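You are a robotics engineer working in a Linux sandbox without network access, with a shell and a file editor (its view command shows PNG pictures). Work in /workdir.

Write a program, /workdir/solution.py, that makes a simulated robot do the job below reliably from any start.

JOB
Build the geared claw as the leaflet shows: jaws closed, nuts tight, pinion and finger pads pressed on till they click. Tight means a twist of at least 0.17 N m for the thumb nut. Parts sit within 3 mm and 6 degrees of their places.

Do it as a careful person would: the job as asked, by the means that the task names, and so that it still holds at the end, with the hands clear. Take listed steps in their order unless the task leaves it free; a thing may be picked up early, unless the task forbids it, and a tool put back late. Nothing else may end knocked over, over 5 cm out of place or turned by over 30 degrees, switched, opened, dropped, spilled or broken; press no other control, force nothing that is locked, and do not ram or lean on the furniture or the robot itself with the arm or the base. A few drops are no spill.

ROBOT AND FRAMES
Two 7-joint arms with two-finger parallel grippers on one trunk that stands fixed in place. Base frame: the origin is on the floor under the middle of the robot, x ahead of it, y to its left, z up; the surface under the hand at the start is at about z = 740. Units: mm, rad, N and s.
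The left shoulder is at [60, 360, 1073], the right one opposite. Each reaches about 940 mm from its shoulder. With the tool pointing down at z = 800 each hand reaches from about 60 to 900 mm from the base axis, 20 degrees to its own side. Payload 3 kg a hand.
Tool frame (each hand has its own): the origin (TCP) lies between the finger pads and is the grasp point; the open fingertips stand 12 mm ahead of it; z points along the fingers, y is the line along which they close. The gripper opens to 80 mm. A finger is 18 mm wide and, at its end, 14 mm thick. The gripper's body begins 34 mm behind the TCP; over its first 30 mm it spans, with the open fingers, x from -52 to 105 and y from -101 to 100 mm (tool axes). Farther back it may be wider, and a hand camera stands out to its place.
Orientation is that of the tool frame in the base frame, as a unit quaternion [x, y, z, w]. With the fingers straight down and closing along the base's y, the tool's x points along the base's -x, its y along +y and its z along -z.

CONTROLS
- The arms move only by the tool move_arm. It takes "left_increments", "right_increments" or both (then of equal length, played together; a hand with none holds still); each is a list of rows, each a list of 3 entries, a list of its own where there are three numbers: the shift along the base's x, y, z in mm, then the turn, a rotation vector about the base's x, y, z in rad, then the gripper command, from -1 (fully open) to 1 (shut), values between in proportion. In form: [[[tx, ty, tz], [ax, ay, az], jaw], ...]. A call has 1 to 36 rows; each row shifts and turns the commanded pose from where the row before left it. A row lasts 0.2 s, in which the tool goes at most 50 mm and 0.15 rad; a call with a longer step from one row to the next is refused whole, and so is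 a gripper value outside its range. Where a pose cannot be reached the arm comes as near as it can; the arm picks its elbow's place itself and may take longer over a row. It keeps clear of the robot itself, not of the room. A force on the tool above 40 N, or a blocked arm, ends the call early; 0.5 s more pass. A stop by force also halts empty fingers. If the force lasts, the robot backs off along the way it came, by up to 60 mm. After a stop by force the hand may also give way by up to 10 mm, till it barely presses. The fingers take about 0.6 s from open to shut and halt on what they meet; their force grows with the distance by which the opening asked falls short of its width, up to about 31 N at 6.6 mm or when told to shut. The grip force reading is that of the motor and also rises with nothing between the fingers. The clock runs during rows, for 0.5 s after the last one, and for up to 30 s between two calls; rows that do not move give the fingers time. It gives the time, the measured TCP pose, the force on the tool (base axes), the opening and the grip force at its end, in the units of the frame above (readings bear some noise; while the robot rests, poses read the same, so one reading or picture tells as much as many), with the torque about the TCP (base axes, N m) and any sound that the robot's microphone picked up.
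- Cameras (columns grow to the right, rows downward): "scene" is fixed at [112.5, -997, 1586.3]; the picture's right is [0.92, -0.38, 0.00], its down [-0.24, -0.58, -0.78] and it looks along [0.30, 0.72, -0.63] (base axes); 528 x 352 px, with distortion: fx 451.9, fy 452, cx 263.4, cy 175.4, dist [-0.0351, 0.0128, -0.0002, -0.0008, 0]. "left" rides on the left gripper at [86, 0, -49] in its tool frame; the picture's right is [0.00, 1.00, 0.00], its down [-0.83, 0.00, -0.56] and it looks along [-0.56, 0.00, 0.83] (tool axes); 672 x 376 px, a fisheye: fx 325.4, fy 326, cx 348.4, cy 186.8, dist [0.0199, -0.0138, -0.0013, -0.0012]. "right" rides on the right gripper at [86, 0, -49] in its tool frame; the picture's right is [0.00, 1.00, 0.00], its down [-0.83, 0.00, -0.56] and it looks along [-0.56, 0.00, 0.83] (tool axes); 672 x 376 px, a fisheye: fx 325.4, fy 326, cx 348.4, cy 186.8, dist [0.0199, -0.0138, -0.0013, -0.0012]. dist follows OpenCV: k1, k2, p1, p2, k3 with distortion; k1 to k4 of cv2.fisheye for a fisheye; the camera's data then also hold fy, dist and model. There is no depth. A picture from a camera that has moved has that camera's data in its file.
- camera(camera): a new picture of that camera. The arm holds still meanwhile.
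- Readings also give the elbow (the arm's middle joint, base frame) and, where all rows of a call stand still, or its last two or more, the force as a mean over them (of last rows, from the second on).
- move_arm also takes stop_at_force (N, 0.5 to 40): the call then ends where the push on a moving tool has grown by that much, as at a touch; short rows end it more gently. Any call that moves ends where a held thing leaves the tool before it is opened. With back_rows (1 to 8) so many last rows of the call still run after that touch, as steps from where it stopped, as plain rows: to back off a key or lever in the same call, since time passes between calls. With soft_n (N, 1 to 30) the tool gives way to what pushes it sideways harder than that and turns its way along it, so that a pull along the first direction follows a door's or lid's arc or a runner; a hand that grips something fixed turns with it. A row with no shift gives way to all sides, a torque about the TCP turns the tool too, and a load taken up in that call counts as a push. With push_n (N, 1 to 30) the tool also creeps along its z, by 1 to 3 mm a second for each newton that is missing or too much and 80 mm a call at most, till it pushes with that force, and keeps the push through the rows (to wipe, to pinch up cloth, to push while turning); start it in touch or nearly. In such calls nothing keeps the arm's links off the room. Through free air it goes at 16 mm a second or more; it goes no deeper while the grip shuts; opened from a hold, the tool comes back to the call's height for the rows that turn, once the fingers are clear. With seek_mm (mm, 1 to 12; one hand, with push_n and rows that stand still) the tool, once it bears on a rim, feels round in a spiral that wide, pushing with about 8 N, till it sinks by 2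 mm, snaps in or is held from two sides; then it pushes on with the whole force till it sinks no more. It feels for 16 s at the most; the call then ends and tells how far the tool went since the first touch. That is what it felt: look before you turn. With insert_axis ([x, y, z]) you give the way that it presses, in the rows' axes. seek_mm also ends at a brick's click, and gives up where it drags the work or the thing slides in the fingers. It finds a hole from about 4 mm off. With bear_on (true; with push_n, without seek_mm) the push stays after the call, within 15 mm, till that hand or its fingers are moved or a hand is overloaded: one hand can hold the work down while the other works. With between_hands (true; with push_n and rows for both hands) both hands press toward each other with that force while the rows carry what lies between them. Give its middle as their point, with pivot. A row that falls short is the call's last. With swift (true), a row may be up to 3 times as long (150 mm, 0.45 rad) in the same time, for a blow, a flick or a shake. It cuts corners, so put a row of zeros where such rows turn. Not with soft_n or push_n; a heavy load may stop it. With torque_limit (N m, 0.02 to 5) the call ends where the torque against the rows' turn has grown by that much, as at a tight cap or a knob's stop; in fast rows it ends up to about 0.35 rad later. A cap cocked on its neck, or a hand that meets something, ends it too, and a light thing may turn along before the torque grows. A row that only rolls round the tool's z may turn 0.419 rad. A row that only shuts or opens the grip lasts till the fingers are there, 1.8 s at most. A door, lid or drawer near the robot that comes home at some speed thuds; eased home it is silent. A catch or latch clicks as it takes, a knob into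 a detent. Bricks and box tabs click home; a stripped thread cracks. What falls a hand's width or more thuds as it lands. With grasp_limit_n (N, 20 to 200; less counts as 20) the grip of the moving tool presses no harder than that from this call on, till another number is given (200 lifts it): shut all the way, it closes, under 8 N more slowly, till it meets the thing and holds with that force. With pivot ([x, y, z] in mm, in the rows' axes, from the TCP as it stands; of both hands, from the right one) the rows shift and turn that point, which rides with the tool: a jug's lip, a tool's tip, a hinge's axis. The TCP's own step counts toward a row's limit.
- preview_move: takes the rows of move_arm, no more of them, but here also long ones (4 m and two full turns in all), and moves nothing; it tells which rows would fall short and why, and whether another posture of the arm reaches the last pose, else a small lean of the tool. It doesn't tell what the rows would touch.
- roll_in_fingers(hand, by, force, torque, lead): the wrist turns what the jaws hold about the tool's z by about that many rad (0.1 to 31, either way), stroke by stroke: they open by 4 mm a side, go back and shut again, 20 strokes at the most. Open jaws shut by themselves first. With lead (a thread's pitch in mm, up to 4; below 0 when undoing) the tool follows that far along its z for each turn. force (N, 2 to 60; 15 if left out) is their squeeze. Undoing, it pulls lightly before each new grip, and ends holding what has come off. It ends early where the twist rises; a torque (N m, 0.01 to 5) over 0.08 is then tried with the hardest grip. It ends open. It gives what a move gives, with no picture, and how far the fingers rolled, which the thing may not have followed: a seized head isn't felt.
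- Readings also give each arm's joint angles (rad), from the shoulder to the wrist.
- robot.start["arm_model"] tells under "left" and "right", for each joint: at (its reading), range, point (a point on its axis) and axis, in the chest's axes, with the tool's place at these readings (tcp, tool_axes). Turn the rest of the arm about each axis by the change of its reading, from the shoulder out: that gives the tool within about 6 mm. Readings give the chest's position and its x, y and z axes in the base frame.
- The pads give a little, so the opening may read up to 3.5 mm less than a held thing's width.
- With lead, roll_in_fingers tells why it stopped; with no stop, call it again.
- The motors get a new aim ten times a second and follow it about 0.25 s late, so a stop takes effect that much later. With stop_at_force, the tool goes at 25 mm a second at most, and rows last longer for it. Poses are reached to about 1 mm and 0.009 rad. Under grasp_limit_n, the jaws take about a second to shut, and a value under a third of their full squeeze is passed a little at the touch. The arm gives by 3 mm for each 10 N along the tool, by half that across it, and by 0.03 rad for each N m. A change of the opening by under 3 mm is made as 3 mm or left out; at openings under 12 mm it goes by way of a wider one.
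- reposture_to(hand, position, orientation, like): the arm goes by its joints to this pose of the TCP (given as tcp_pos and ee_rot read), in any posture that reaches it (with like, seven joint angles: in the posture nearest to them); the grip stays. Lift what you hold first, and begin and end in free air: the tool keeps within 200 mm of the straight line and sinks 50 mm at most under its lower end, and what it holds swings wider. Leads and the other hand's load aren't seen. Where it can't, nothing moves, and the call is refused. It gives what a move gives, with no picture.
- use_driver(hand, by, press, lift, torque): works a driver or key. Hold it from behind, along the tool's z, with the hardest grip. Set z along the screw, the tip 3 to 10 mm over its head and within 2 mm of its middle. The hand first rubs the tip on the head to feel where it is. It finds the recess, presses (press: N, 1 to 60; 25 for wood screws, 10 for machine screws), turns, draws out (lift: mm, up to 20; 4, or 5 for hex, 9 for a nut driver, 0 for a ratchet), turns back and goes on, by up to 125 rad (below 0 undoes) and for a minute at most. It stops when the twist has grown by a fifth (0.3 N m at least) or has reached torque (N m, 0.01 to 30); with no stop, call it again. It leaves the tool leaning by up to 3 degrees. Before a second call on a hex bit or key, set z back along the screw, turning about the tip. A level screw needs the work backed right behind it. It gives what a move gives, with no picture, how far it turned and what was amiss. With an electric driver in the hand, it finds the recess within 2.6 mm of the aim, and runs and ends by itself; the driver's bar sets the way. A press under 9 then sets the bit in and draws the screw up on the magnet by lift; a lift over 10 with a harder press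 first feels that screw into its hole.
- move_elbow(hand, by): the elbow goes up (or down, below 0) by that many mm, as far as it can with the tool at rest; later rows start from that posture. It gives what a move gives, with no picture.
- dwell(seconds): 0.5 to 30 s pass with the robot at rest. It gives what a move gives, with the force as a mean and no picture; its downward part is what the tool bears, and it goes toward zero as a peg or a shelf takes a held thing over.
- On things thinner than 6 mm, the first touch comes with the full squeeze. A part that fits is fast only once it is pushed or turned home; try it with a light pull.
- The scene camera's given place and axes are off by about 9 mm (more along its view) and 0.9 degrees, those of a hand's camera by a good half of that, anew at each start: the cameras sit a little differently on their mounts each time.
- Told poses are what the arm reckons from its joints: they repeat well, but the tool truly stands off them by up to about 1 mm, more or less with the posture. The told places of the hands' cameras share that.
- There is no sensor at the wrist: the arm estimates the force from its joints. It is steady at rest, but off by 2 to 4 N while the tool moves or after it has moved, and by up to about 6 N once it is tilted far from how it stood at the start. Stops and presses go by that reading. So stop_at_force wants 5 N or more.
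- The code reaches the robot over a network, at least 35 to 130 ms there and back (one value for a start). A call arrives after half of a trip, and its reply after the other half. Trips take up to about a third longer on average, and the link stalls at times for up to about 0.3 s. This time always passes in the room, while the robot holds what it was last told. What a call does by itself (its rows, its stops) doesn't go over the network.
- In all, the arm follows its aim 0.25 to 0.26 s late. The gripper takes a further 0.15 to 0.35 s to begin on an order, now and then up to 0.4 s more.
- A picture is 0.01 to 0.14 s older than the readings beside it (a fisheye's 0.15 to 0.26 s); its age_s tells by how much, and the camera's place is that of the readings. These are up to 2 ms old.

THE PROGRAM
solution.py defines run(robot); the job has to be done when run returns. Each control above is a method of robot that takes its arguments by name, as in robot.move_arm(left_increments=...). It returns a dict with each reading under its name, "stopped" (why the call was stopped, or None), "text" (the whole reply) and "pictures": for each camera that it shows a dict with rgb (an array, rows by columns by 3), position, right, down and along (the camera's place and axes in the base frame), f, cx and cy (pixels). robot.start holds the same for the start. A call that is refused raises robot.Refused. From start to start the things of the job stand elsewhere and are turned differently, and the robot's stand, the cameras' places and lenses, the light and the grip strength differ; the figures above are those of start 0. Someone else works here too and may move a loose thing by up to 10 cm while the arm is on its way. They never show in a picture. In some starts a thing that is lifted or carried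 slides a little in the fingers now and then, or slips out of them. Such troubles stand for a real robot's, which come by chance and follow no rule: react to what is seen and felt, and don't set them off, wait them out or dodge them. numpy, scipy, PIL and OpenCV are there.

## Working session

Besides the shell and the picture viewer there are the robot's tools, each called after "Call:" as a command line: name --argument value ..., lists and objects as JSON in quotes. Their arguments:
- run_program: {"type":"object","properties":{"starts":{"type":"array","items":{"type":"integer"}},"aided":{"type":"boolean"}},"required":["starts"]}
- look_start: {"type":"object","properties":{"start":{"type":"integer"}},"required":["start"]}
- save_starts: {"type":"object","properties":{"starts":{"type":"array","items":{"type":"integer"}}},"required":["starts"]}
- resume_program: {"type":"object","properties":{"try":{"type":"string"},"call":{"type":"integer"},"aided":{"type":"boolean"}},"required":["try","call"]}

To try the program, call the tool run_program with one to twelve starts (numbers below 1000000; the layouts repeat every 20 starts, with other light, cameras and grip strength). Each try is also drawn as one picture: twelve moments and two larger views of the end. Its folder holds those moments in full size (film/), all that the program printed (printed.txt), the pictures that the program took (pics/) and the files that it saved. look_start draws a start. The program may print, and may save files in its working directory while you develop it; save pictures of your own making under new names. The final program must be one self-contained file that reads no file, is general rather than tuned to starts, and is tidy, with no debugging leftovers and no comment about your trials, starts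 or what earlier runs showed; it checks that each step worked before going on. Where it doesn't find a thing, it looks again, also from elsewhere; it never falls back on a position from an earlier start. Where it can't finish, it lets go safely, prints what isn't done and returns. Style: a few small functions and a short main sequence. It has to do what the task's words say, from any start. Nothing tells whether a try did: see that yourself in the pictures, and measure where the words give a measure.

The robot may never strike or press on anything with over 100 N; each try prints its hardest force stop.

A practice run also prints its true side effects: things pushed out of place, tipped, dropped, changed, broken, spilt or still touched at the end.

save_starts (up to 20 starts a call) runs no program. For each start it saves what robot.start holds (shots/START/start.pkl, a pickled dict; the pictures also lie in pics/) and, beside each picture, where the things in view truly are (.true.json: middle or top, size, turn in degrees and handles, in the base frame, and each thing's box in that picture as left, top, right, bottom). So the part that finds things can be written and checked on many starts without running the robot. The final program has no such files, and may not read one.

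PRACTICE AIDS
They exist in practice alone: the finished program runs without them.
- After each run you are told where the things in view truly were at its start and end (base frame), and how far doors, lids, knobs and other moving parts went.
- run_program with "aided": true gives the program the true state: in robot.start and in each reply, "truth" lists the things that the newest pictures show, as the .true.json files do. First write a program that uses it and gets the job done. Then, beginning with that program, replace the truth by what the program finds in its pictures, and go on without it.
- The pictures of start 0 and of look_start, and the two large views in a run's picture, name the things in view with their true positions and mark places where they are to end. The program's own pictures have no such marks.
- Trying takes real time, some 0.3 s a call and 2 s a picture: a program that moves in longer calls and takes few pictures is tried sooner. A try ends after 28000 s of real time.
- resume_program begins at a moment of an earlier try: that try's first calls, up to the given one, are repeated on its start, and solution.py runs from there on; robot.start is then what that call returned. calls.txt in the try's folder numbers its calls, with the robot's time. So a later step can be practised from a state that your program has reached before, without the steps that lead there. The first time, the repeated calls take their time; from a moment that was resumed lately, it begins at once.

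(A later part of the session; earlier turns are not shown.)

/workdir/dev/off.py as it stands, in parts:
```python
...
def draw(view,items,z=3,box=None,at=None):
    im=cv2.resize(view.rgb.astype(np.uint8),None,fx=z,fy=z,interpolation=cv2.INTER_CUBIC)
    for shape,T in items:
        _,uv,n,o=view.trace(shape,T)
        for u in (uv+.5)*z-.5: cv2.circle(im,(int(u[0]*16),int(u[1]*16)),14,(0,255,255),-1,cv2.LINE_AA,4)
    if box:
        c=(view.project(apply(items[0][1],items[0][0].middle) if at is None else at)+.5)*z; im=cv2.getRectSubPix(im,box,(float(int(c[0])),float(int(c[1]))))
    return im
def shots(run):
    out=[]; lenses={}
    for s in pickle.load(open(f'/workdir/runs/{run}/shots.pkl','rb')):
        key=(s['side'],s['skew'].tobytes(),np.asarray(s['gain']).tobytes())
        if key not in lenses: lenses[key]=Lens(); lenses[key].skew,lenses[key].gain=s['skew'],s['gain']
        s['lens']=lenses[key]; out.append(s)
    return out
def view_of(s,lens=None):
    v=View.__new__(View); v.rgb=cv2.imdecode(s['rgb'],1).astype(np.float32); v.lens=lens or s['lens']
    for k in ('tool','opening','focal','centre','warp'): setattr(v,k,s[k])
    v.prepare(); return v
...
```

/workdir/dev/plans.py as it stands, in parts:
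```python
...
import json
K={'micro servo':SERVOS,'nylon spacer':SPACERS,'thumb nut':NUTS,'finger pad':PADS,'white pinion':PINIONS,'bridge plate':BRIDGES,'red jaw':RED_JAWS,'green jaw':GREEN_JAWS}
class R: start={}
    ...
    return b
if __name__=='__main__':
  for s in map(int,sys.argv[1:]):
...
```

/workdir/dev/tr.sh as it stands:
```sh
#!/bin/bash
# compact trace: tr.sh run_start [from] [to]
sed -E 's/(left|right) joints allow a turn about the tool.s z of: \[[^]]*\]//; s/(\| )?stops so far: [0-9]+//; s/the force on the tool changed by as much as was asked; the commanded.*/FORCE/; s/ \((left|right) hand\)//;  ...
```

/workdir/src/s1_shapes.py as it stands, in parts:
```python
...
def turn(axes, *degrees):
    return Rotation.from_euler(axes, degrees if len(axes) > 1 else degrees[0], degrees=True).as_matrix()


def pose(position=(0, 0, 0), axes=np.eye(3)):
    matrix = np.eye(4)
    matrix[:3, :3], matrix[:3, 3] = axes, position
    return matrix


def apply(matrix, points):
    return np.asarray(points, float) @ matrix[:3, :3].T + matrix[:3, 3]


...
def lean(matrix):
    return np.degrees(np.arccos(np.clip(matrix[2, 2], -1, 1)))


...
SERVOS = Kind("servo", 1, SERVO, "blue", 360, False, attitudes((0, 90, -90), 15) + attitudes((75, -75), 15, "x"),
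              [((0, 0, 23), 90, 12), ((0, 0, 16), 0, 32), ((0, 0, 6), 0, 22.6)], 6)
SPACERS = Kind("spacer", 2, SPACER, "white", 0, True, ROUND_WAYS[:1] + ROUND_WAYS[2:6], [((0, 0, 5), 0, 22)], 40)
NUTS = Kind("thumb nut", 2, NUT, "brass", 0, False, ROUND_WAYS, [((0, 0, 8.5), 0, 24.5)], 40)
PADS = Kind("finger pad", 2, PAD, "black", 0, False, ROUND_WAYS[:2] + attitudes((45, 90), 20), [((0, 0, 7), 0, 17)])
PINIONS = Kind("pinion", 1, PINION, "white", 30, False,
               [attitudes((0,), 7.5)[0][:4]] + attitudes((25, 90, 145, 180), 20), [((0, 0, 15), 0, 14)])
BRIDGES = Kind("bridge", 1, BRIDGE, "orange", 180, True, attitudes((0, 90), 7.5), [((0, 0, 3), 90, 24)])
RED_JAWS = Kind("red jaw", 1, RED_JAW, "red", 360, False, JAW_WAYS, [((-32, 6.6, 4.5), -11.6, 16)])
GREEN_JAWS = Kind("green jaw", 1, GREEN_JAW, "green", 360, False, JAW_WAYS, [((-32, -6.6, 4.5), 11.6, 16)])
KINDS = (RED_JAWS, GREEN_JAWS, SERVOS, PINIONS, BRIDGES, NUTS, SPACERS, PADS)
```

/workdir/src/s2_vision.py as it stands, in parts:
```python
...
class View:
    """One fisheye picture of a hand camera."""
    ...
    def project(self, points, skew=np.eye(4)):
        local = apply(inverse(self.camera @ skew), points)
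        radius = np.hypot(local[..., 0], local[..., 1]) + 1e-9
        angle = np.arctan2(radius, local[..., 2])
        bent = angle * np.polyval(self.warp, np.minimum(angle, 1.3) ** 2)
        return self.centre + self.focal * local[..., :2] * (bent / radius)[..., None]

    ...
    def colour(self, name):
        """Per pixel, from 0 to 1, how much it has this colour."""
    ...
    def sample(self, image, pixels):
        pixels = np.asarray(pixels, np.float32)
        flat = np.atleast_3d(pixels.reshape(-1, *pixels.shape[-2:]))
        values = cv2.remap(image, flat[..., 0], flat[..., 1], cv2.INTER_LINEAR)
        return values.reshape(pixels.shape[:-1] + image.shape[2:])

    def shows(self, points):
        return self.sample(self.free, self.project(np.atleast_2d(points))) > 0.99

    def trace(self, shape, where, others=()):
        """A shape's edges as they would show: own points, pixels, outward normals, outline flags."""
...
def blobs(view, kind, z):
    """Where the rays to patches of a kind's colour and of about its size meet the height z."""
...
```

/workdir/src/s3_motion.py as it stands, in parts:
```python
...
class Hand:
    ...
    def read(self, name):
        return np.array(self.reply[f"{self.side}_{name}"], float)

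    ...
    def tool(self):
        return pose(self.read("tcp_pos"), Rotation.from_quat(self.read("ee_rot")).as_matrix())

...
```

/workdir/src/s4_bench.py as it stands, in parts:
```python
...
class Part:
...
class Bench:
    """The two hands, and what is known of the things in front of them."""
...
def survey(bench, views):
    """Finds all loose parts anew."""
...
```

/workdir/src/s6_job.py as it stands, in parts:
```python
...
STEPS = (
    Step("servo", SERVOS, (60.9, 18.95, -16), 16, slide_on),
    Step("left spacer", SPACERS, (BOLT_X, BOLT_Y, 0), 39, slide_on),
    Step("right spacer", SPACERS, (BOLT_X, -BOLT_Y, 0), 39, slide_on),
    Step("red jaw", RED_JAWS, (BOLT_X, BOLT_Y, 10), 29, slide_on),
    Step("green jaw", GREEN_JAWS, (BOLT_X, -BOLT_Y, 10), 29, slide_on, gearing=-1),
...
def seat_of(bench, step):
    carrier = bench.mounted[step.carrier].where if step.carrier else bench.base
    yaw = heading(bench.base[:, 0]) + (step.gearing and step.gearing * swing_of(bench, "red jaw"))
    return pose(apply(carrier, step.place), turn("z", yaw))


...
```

View /workdir/v/a.png

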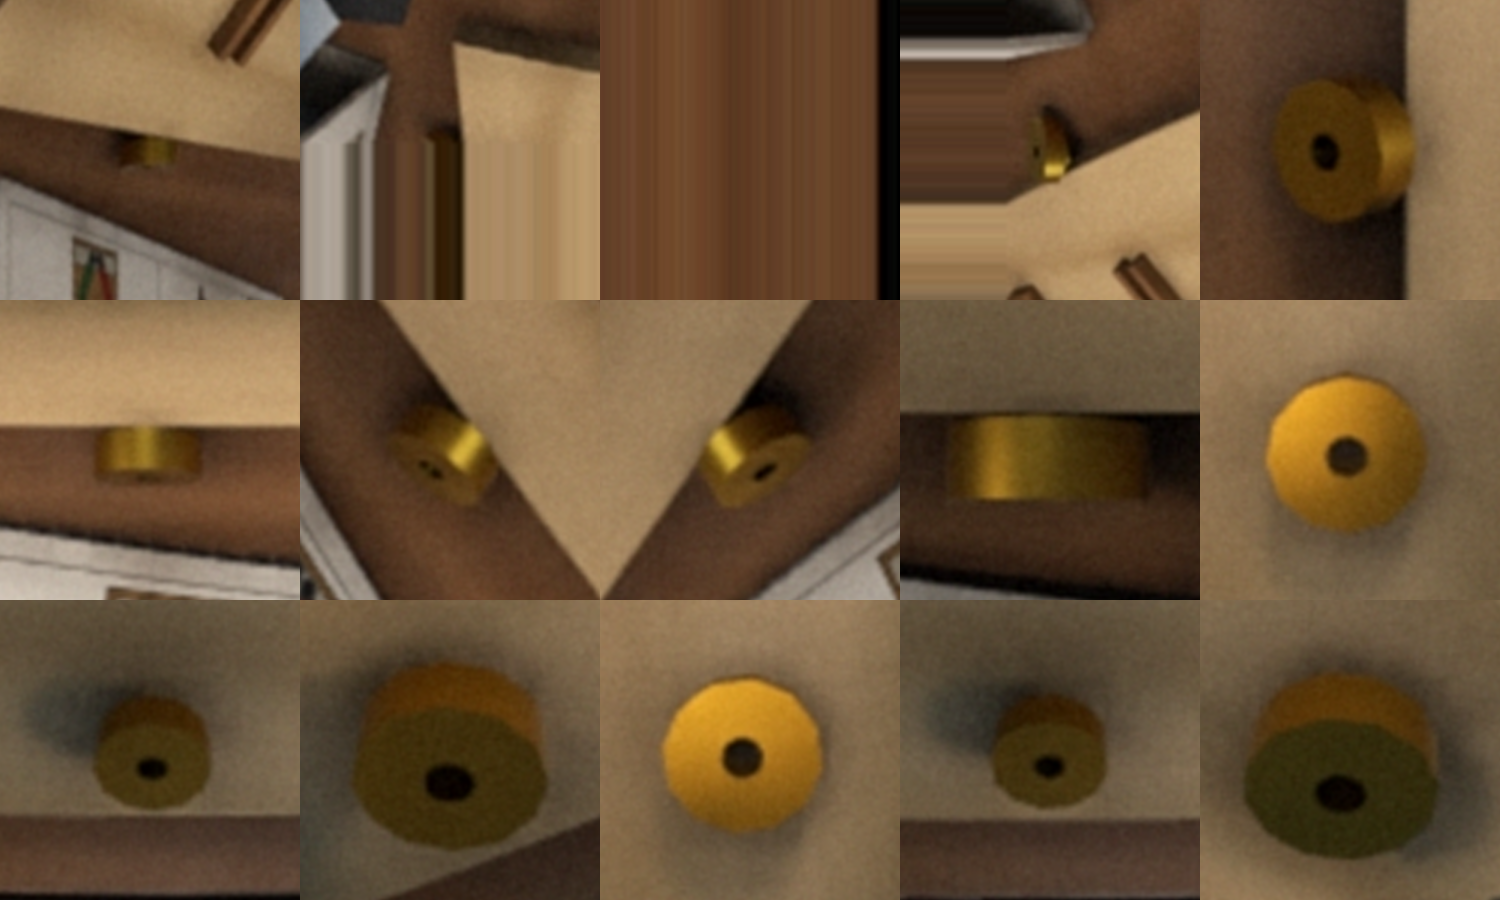

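```bash
cd /workdir; W=330 dev/tr.sh 016_start43 60 110 | grep survey;  W=230 dev/tr.sh 016_start43 690 1100;  W=230 dev/tr.sh 016_start49 1020 1200; cat > /tmp/b.py <<'EOF'
exec(open('/workdir/dev/off.py').read())
S=[s for s in shots('016_start43') if s['step']=='right thumb nut' and s['tag']!='look_from']
ims=[]
for s in S:
    v=view_of(s); t=[t for t in s['truth'] if 'nut' in t['name'] and t['centre'][2]<790]; print(s['tag'],s['clock'],v.tool[:3,3],[(t['centre'],t['tilt']) for t in t])
    if t: ims.append(draw(v,[],3,(300,300),at=np.array(t[0]['centre'],float)))
ims+=[0*ims[0]]*18
cv2.imwrite('v/a.png',np.vstack([np.hstack(ims[i:i+4]) for i in (0,4,8)])[...,::-1])
EOF
python3 /tmp/b.py
```

```text
[89] survey red(729.7,170.4,762.9|y-0.0,l0.0) gre(729.6,-209.6,762.6|y0.0,l0.0) ser(780.8,12.4,754.6|y-179.6,l0.0) pin(739.7,-129.6,754.6|y30.0,l0.0) bri(555.4,-239.1,762.6|y-0.3,l0.0) thu(474.2,-206.0,745.5|y12.0,l41.2) thu(748.8,-559.7,759.4|y175.7,l52.9) spa(457.5,-8.6,740.9|y0.0,l0.0) spa(553.9,320.3,741.5|y-0.0,l0.0) fin(66
[724] #228 roll_in_fingers l {'by': 31,'lead': 1,'torque': 0.3,'force': 15} [687.8,5.8,820.3] F [-1.0,-0.7,0.2] w 35.5 fingers rolled: 3.892 | strokes: 5 | stopped: the twist at the wrist rose to the torque asked for
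[739] follow_claw (670.4,-19.9,778.3|y0.6,l0.0) ser(60.2,18.6,-16.0|y-1.0,l0.0) red(18.7,24.0,10.0|y-0.5,l0.0) gre(18.7,-24.2,10.0|y-1.4,l0.0)
[739] misfit 0.51
[739] ===== right thumb nut 0 call 234
[756] #239 reposture_to r {} [740.7,-508.1,927.2] F [-1.6,-0.7,0.1] w 79.8
[779] TROUBLE the thumb nut is not where it was
[833] survey pin(739.8,-129.8,754.3|y-0.0,l0.0) thu(755.3,-578.6,749.2|y170.0,l47.9) fin(660.0,95.3,754.6|y0.0,l0.0) fin(696.0,101.3,754.6|y-0.0,l0.0) leaflet(832.7,-75.6,740.5|y0.0,l27.0) cpu92
[833] ===== right thumb nut 1 call 268
[894] #277 reposture_to r {} [759.3,-521.1,927.3] F [-1.5,-1.0,1.5] w 79.8
[899] TROUBLE the thumb nut is not where it was
[952] survey pin(739.8,-129.7,754.5|y-0.1,l0.0) thu(757.4,-584.9,746.8|y168.6,l51.6) fin(696.1,101.4,754.6|y-0.0,l0.0) fin(660.1,95.4,754.5|y0.0,l0.0) leaflet(832.7,-75.6,740.5|y0.0,l27.0) cpu81
[952] ===== right thumb nut 2 call 302
[1015] TROUBLE the thumb nut is not where it was
[1070] survey pin(739.7,-129.7,754.6|y-0.0,l0.0) thu(751.9,-560.5,754.5|y-178.6,l52.3) fin(660.1,95.5,754.5|y0.0,l0.0) fin(696.1,101.4,754.5|y0.0,l0.0) leaflet(832.7,-75.6,740.5|y0.0,l27.0) cpu50
[1070] TROUBLE the right thumb nut could not be fitted
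[1053] #299 roll_in_fingers l {'by': 31,'lead': 1,'torque': 0.3,'force': 15} [488.2,6.6,820.5] F [-0.1,-0.6,-0.5] w 36.0 fingers rolled: 3.892 | strokes: 4 | stopped: the twist at the wrist rose to the torque asked for
[1063] follow_claw (470.0,30.1,778.5|y-0.6,l0.0) ser(60.5,19.2,-16.0|y-1.2,l0.0) red(18.4,23.8,10.0|y1.2,l0.0) gre(18.7,-23.9,10.0|y0.6,l0.0)
[1063] misfit 0.59
[1073] follow_claw (469.9,29.9,778.4|y-0.5,l0.0) ser(60.7,19.4,-16.0|y-0.9,l0.0) red(18.7,23.6,10.0|y0.9,l0.0) gre(18.9,-23.9,10.0|y0.4,l0.0)
[1083] #311 l {'saf': 7} [403.7,29.7,809.2] F [-1.2,-0.3,-0.3] w 49.0 stopped in row 11: FORCE
[1101] follow_claw (471.7,29.7,778.5|y0.1,l0.0) ser(60.8,19.4,-16.0|y-1.2,l0.0) red(19.0,23.8,10.0|y-0.5,l0.0) gre(19.0,-24.3,10.0|y-1.9,l0.0)
[1128] follow_claw (472.8,29.5,778.3|y0.1,l0.0) ser(60.8,19.5,-16.0|y-1.7,l0.0) red(19.2,23.8,10.0|y0.3,l0.0) gre(19.1,-24.2,10.0|y-0.9,l0.0)
[1146] TROUBLE the jaws do not close
[1152] cpu 189.601106872 maxrss 256
examine 749.7 [ 740.4 -507.9  864.3] [([466.0, -146.0, 752.0], 90)]
examine 760.9 [ 705.2 -546.5  865.3] [([466.0, -146.0, 752.0], 90)]
examine 768.7 [ 754.1 -510.5  864.9] [([466.0, -146.0, 752.0], 90)]
examine 779.0 [ 718.1 -595.   864.8] [([466.0, -146.0, 752.0], 90)]
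examine 873.1 [ 733.2 -534.8  865.4] [([466.0, -146.0, 752.0], 90)]
examine 879.1 [ 703.4 -565.1  866.2] [([466.0, -146.0, 752.0], 90)]
examine 886.2 [ 759.4 -521.   864.9] [([466.0, -146.0, 752.0], 90)]
examine 899.2 [ 717.9 -620.2  866.5] [([466.0, -146.0, 752.0], 90)]
examine 992.3 [ 736.3 -541.   864.3] [([466.0, -146.0, 752.0], 90)]
examine 998.3 [ 702.3 -570.2  865.9] [([466.0, -146.0, 752.0], 90)]
examine 1005.3 [ 762.7 -525.1  865.8] [([466.0, -146.0, 752.0], 90)]
examine 1015.1 [ 718.8 -629.2  865.6] [([466.0, -146.0, 752.0], 90)]
```

View /workdir/v/a.png

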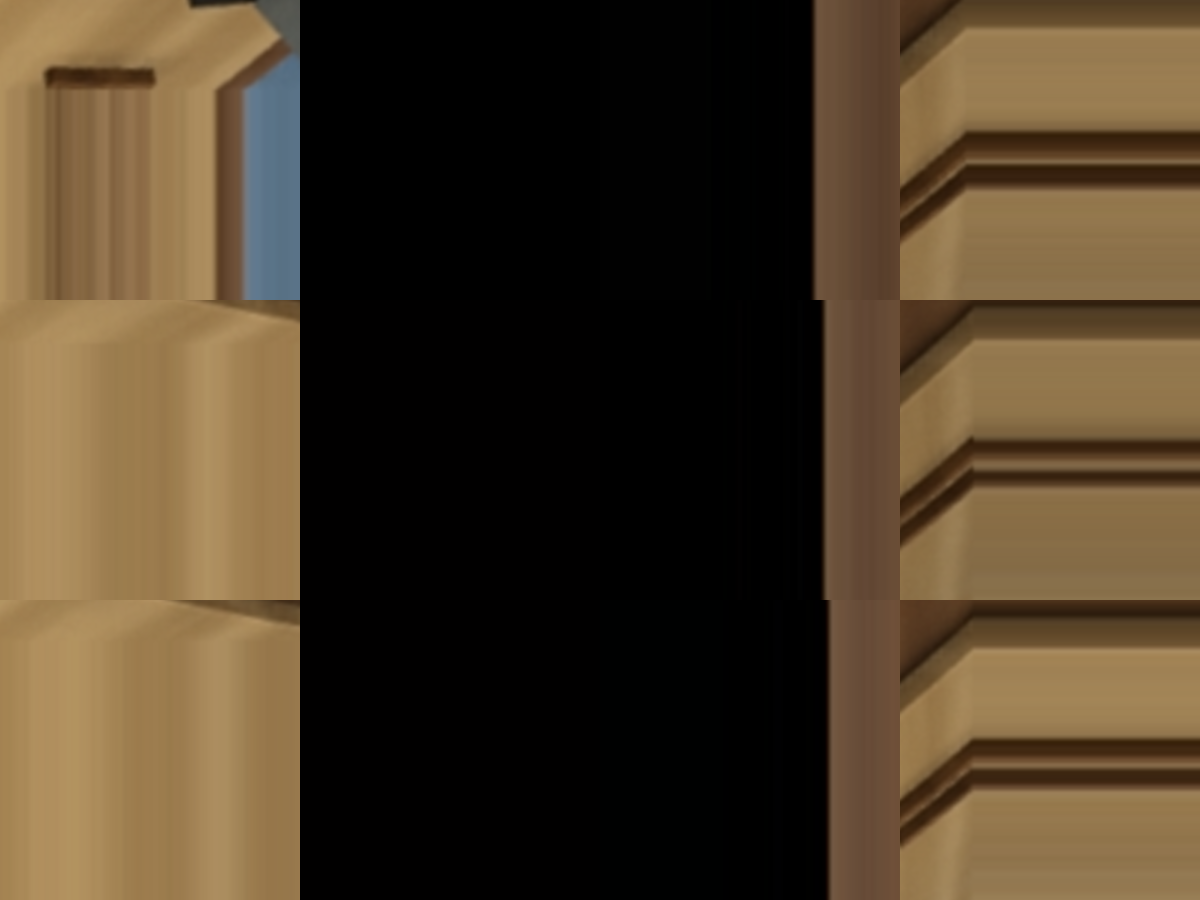

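```bash
cd /workdir; cat > /tmp/b.py <<'EOF'
exec(open('/workdir/dev/off.py').read())
S=[s for s in shots('016_start43') if s['step']=='right thumb nut']
ims=[view_of(S[0]).rgb.astype(np.uint8)]
V=[view_of(s) for s in S if s['tag']=='look_from'][:10]
p=np.array([466,-146,752.]); cr=[]
for v in V:
    if v.shows(p)[0]:
        a=draw(v,[],4,(168,168),at=p); w=View.__new__(View); w.__dict__.update(v.__dict__); w.rgb=np.dstack([v.colour('brass')*255]*3)
        cr.append(np.vstack([a,draw(w,[],4,(168,168),at=p)])); print(np.linalg.norm(v.eye-p),[b for b in blobs(v,NUTS,759)])
cr+=[0*cr[0]]*8
ims.append(V[1].rgb.astype(np.uint8))
cv2.imwrite('v/a.png',np.vstack([np.hstack(ims),np.hstack(cr[:8])])[...,::-1])
EOF
python3 /tmp/b.py
```

```text
384.9194943560382 [array([663.89,  70.38, 759.  ]), array([1073.48,  -33.24,  759.  ]), array([1057.51,  -73.6 ,  759.  ])]
348.6389214987735 [array([ 749.68, -576.68,  759.  ]), array([ 754.95, -641.53,  759.  ]), array([ 750.27, -661.11,  759.  ]), array([ 747.62, -691.89,  759.  ]), array([ 750.76, -725.42,  759.  ]), array([728.68,  63.09, 759.  ]), array([ 713.77, -742.99,  759.  ]), array([ 709.45, -724.8 ,  759.  ]), array([ 708.07, -761.75,  759.  ]), array([ 465.44, -142.69,  759.  ]), array([ 464.49, -156.1 ,  759.  ])]
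333.286235084295 [array([734.53,  22.94, 759.  ]), array([ 748.18, -551.62,  759.  ]), array([ 744.52, -573.44,  759.  ]), array([ 745.61, -589.77,  759.  ]), array([ 714.71, -509.46,  759.  ]), array([ 708.04, -559.26,  759.  ]), array([ 465.88, -141.47,  759.  ])]
478.7561332710863 [array([ 469.4 , -138.84,  759.  ]), array([661.55, -45.57, 759.  ])]
483.9241539754425 [array([732.38, -46.98, 759.  ]), array([ 466.96, -135.8 ,  759.  ])]
364.7266542913198 [array([736.12,  -4.3 , 759.  ]), array([ 466.5 , -139.07,  759.  ])]
```

View /workdir/v/a.png

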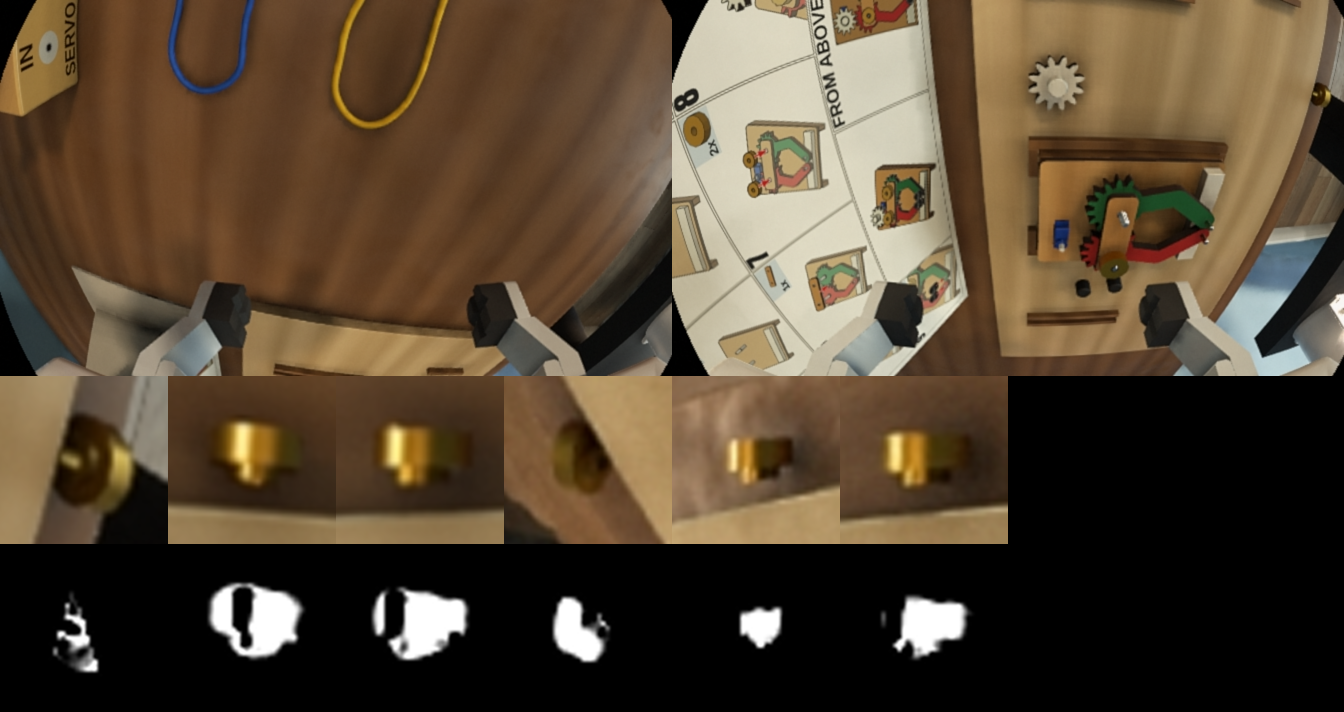

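```bash
cd /workdir; cat > dev/cand.py <<'EOF'
exec(open('/workdir/dev/off.py').read())
from itertools import groupby
K={'micro servo':SERVOS,'nylon spacer':SPACERS,'thumb nut':NUTS,'finger pad':PADS,'white pinion':PINIONS,'bridge plate':BRIDGES,'red jaw':RED_JAWS,'green jaw':GREEN_JAWS}
class R: start={}
def surveys(run):
    A=shots(run); import re
    lf=re.findall(r'survey .*leaflet\(([-\d.]+),([-\d.]+),([-\d.]+)\|y([-\d.]+)',open(f'runs/{run}/trace.txt').read())[0]; lf=list(map(float,lf))
    i=0
    for tag,g in groupby(A,lambda s:s['tag']):
        g=list(g); i+=len(g)
        if tag!='look_from': continue
        nxt=A[min(i,len(A)-1)]; lens={s['side']:s['lens'] for s in A[i:][::-1]}; lens={side:[s['lens'] for s in A if s['side']==side][-1] for side in ('left','right')}
        b=Bench(R); b.base=nxt['base']; b.board=A[20]['base']; b.leaflet=pose(lf[:3],turn('z',lf[3])@turn('y',27))
        done=[st.name for st in STEPS]; done=done[:done.index(g[0]['step'])] if g[0]['step'] else []
        for st in STEPS:
            if st.name in done: b.mounted[st.name]=Part(st.kind,None); b.mounted[st.name].where=seat_of(b,st) if st.name!='red jaw' else b.base@pose(st.place)
        truth={}
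        for s in g:
            for t in s['truth']:
                if t['name'] in K: truth[t['name'],tuple(np.round(np.array(t['centre'])/4))]=t
        yield b,[view_of(s,lens[s['side']]) for s in g],list(truth.values()),g[0]['clock']
def fill(kind,where,views):
    sh=kind.shape; pts=apply(where,np.vstack([(c+2*m)/3 for c,m in zip(sh.corners,sh.centres)]))
    return np.mean([v.sample(v.colour(kind.colour),v.project(pts)).mean() for v in views])
if __name__=='__main__':
  rec=recognise; calls=[]
  def recognise(kind,pt,seen,*a):
    r=rec(kind,pt,seen,*a); calls.append((kind,r[1],r[0],fill(kind,r[0],seen),len(seen))); return r
  for run in sys.argv[1:]:
    for n,(b,V,truth,clock) in enumerate(surveys(run)):
        if n>1: break
        calls.clear(); t0=time.time(); survey(b,V); o=[];f=[]
        for k,q,T,fl,ns in calls:
            c=apply(T,k.shape.middle); tr=[t for t in truth if K[t['name']] is k and np.linalg.norm(c-t['centre'])<12]
            (o if tr else f).append(f"{k.name[:3]}:{q:.2f}/{fl:.2f}"+(f"(t{tr[0]['tilt']}>{lean(T):.0f})" if tr and (tr[0]['tilt']>3 or lean(T)>3) else '')+('' if tr else str(np.round(c[:2]-b.base[:2,3]).astype(int))))
        miss=[t['name']+str(t['centre']) for t in truth if not any(p.kind is K[t['name']] and np.linalg.norm(p.middle-t['centre'])<12 for p in b.parts)]
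        print(run,int(clock),round(time.time()-t0),' '.join(o),'\n    FALSE',' '.join(f),'\n    MISS',miss,flush=True)
EOF
export OMP_NUM_THREADS=1 OPENBLAS_NUM_THREADS=1; python3 dev/cand.py 016_start42 016_start43 016_start44 > /tmp/o1 2>&1 & python3 dev/cand.py 016_start49 016_start50 016_start54 > /tmp/o2 2>&1; wait; cat /tmp/o1 /tmp/o2
```

```text
016_start42 13 83 red:0.63/0.85 gre:0.60/0.83 ser:0.57/0.39 pin:0.58/0.70 bri:0.41/0.76 thu:0.76/0.94 thu:0.30/0.52(t50>44) thu:0.36/0.81(t50>123) spa:0.77/0.78 spa:0.83/0.66 fin:0.77/1.00 fin:0.74/0.86 
    FALSE bri:0.31/0.39[-80  10] bri:0.40/0.73[  89 -580] bri:0.30/0.21[  42 -493] bri:-0.41/0.78[ 27 -18] bri:-0.78/0.56[ 69 -59] bri:-0.52/0.26[-61 -55] bri:-0.07/0.26[-79  30] bri:0.00/0.36[ 29 -61] thu:0.44/0.42[  45 -517] thu:0.41/0.34[  47 -538] spa:-0.26/0.05[ 23 124] 
    MISS ['thumb nut[610.0, -144.0, 751.0]']
016_start42 691 54 pin:0.48/0.84 thu:0.47/0.92(t38>132) thu:-0.41/0.67(t0>47) fin:0.79/1.00 fin:0.78/1.00 
    FALSE pin:-1.24/0.13[-60  20] pin:-0.70/0.29[-55 -38] pin:0.25/0.61[ 142 -212] pin:0.18/0.40[-247 -265] pin:0.22/0.28[-244 -343] pin:0.27/0.04[-279  192] pin:0.26/0.70[226  99] pin:0.20/0.00[-232  -66] thu:0.43/0.41[  43 -492] thu:0.24/0.00[ 0 76] thu:0.40/0.33[  44 -536] 
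    MISS []
016_start43 14 62 red:0.63/0.82 gre:0.59/0.82 ser:0.56/0.38 pin:0.56/0.69 bri:0.62/0.39 thu:0.34/0.66(t90>51) thu:0.63/0.57(t43>41) spa:0.77/0.64 spa:0.76/0.58 fin:0.77/1.00 fin:0.76/1.00 
    FALSE bri:-0.91/0.00[-69 -13] thu:0.07/0.00[29 13] thu:0.41/0.14[ 293 -495] thu:0.27/0.42[ 339 -508] thu:0.36/0.11[ 315 -495] thu:0.38/0.39[  64 -496] thu:0.52/0.34[  83 -540] spa:-0.53/0.12[114  33] spa:-0.00/0.06[ 26 -24] spa:0.02/0.11[16 31] 
    MISS ['thumb nut[466.0, -146.0, 752.0]']
016_start43 791 89 pin:0.46/0.78 thu:0.30/0.77(t90>87) thu:-0.29/0.75(t0>33) fin:0.77/1.00 fin:0.77/1.00 
    FALSE pin:-1.07/0.52[-63  29] pin:-0.75/0.32[-54 -41] pin:0.35/0.25[-244 -278] pin:0.29/0.13[-241 -150] pin:0.00/0.00[  8 -68] pin:0.33/0.00[-201  175] pin:-1.22/0.00[11 13] pin:0.32/0.03[-245 -435] pin:0.03/0.02[-285  -47] thu:0.48/0.34[  90 -560] thu:-0.27/0.02[26 44] thu:-0.31/0.18[20  9] thu:0.39/0.11[ 307 -484] thu:0.45/0.08[ 273 -465] thu:0.44/0.41[  35 -549] thu:0.44/0.45[  76 -534] thu:0.21/0.00[-18  79] thu:0.36/0.51[  55 -500] thu:0.29/0.48[ 292 -506] 
    MISS ['thumb nut[466.0, -146.0, 752.0]']
016_start44 14 29 red:0.64/0.84 gre:0.60/0.81 ser:0.56/0.35 pin:0.58/0.66 bri:0.71/0.90 thu:0.83/0.87 thu:0.64/0.70(t180>180) spa:0.73/0.83 spa:0.81/0.60 fin:0.78/1.00 fin:0.66/0.97(t0>13) 
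    FALSE spa:-0.13/0.01[114 -27] 
    MISS []
016_start44 812 11 pin:0.52/0.77 thu:0.57/0.78(t180>180) fin:0.77/1.00 fin:0.78/1.00 
    FALSE  
    MISS []
016_start49 14 52 red:0.58/0.85 gre:0.65/0.82 ser:0.49/0.36 pin:0.58/0.71 bri:0.70/0.97 thu:0.46/0.59(t90>89) thu:0.81/0.71 spa:0.81/0.62 spa:0.82/0.72 fin:0.78/1.00 fin:0.75/1.00 
    FALSE thu:0.42/0.29[  41 -580] thu:0.42/0.28[  41 -580] thu:0.42/0.23[  49 -535] thu:0.35/0.15[ 288 -489] thu:0.00/0.06[20 25] thu:0.39/0.13[  42 -537] thu:0.37/0.40[  79 -513] 
    MISS []
016_start49 162 48 red:0.58/0.85 gre:0.65/0.82 ser:0.50/0.37 pin:0.50/0.79 bri:0.68/1.00 thu:0.44/0.74(t90>90) thu:0.84/0.65 spa:0.81/0.62 spa:0.85/0.69(t0>8) fin:0.78/1.00 fin:0.77/0.99 
    FALSE bri:-0.77/0.00[-69 -10] thu:0.44/0.07[ 301 -484] thu:0.00/0.07[ 19 -23] thu:0.42/0.02[ 312 -480] thu:0.37/0.34[  67 -498] 
    MISS []
016_start50 13 85 red:0.66/0.67 gre:0.61/0.68 ser:0.54/0.37 pin:0.49/0.69 pin:0.50/0.68 bri:0.65/0.75 thu:0.54/0.78(t180>180) thu:0.73/0.39 spa:0.85/0.58 spa:0.84/0.56 fin:0.58/0.81 fin:0.63/0.80(t0>180) 
    FALSE pin:0.15/0.17[-170   72] pin:0.21/0.16[-190  125] pin:0.09/0.02[ 30 -14] pin:0.04/0.00[30 35] pin:0.14/0.36[159 102] pin:0.02/0.00[ -91 -343] pin:0.00/0.04[ -52 -288] pin:-1.34/0.00[ -6 -76] pin:-1.50/0.00[  -4 -142] pin:0.29/0.29[-244 -258] 
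    MISS []
016_start50 408 108 pin:0.41/0.79 bri:0.67/0.98 thu:0.58/0.81(t180>180) fin:0.71/0.99(t0>9) fin:0.65/0.95 
    FALSE gre:0.38/0.52[-11 -38] pin:-0.07/0.24[-58  29] pin:0.01/0.15[-55 -31] pin:-0.13/0.19[-78  12] pin:0.10/0.03[33 33] pin:0.21/0.17[-249 -159] pin:-1.17/0.00[  -8 -111] pin:0.23/0.27[-232 -271] pin:0.22/0.00[-240   41] pin:0.19/0.04[-242 -193] pin:0.05/0.00[  31 -152] bri:-0.02/0.22[-31 -15] bri:-0.06/0.28[41 56] bri:-0.61/0.66[ 75 -13] bri:-0.13/0.00[-16  41] thu:0.53/0.25[  49 -605] 
    MISS ['green jaw[505.0, -97.0, 800.0]', 'thumb nut[316.0, -334.0, 746.0]']
016_start54 13 35 red:0.65/0.83 gre:0.59/0.83 ser:0.51/0.34 pin:0.58/0.75 bri:0.63/0.94 thu:0.77/0.79 thu:0.58/0.93(t180>180) spa:0.83/0.55 spa:0.61/0.75(t55>48) fin:0.80/1.00 fin:0.73/0.93 
    FALSE spa:-0.22/0.25[-75 144] 
    MISS []
016_start54 330 45 red:0.64/0.84 gre:0.59/0.84 pin:0.51/0.75 bri:0.66/0.96(t0>7) thu:0.77/0.91 thu:0.62/0.93(t180>180) spa:-0.18/0.56 fin:0.82/1.00 fin:0.72/1.00(t0>58) 
    FALSE spa:-0.31/0.87[-67  40] spa:-0.78/0.02[76 25] spa:0.00/0.00[ 9 64] spa:0.21/0.00[-233   74] spa:0.32/0.33[-240 -262] spa:0.36/0.00[-272  208] spa:0.21/0.00[ -20 -287] 
    MISS ['nylon spacer[489.0, -45.0, 783.0]']
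```

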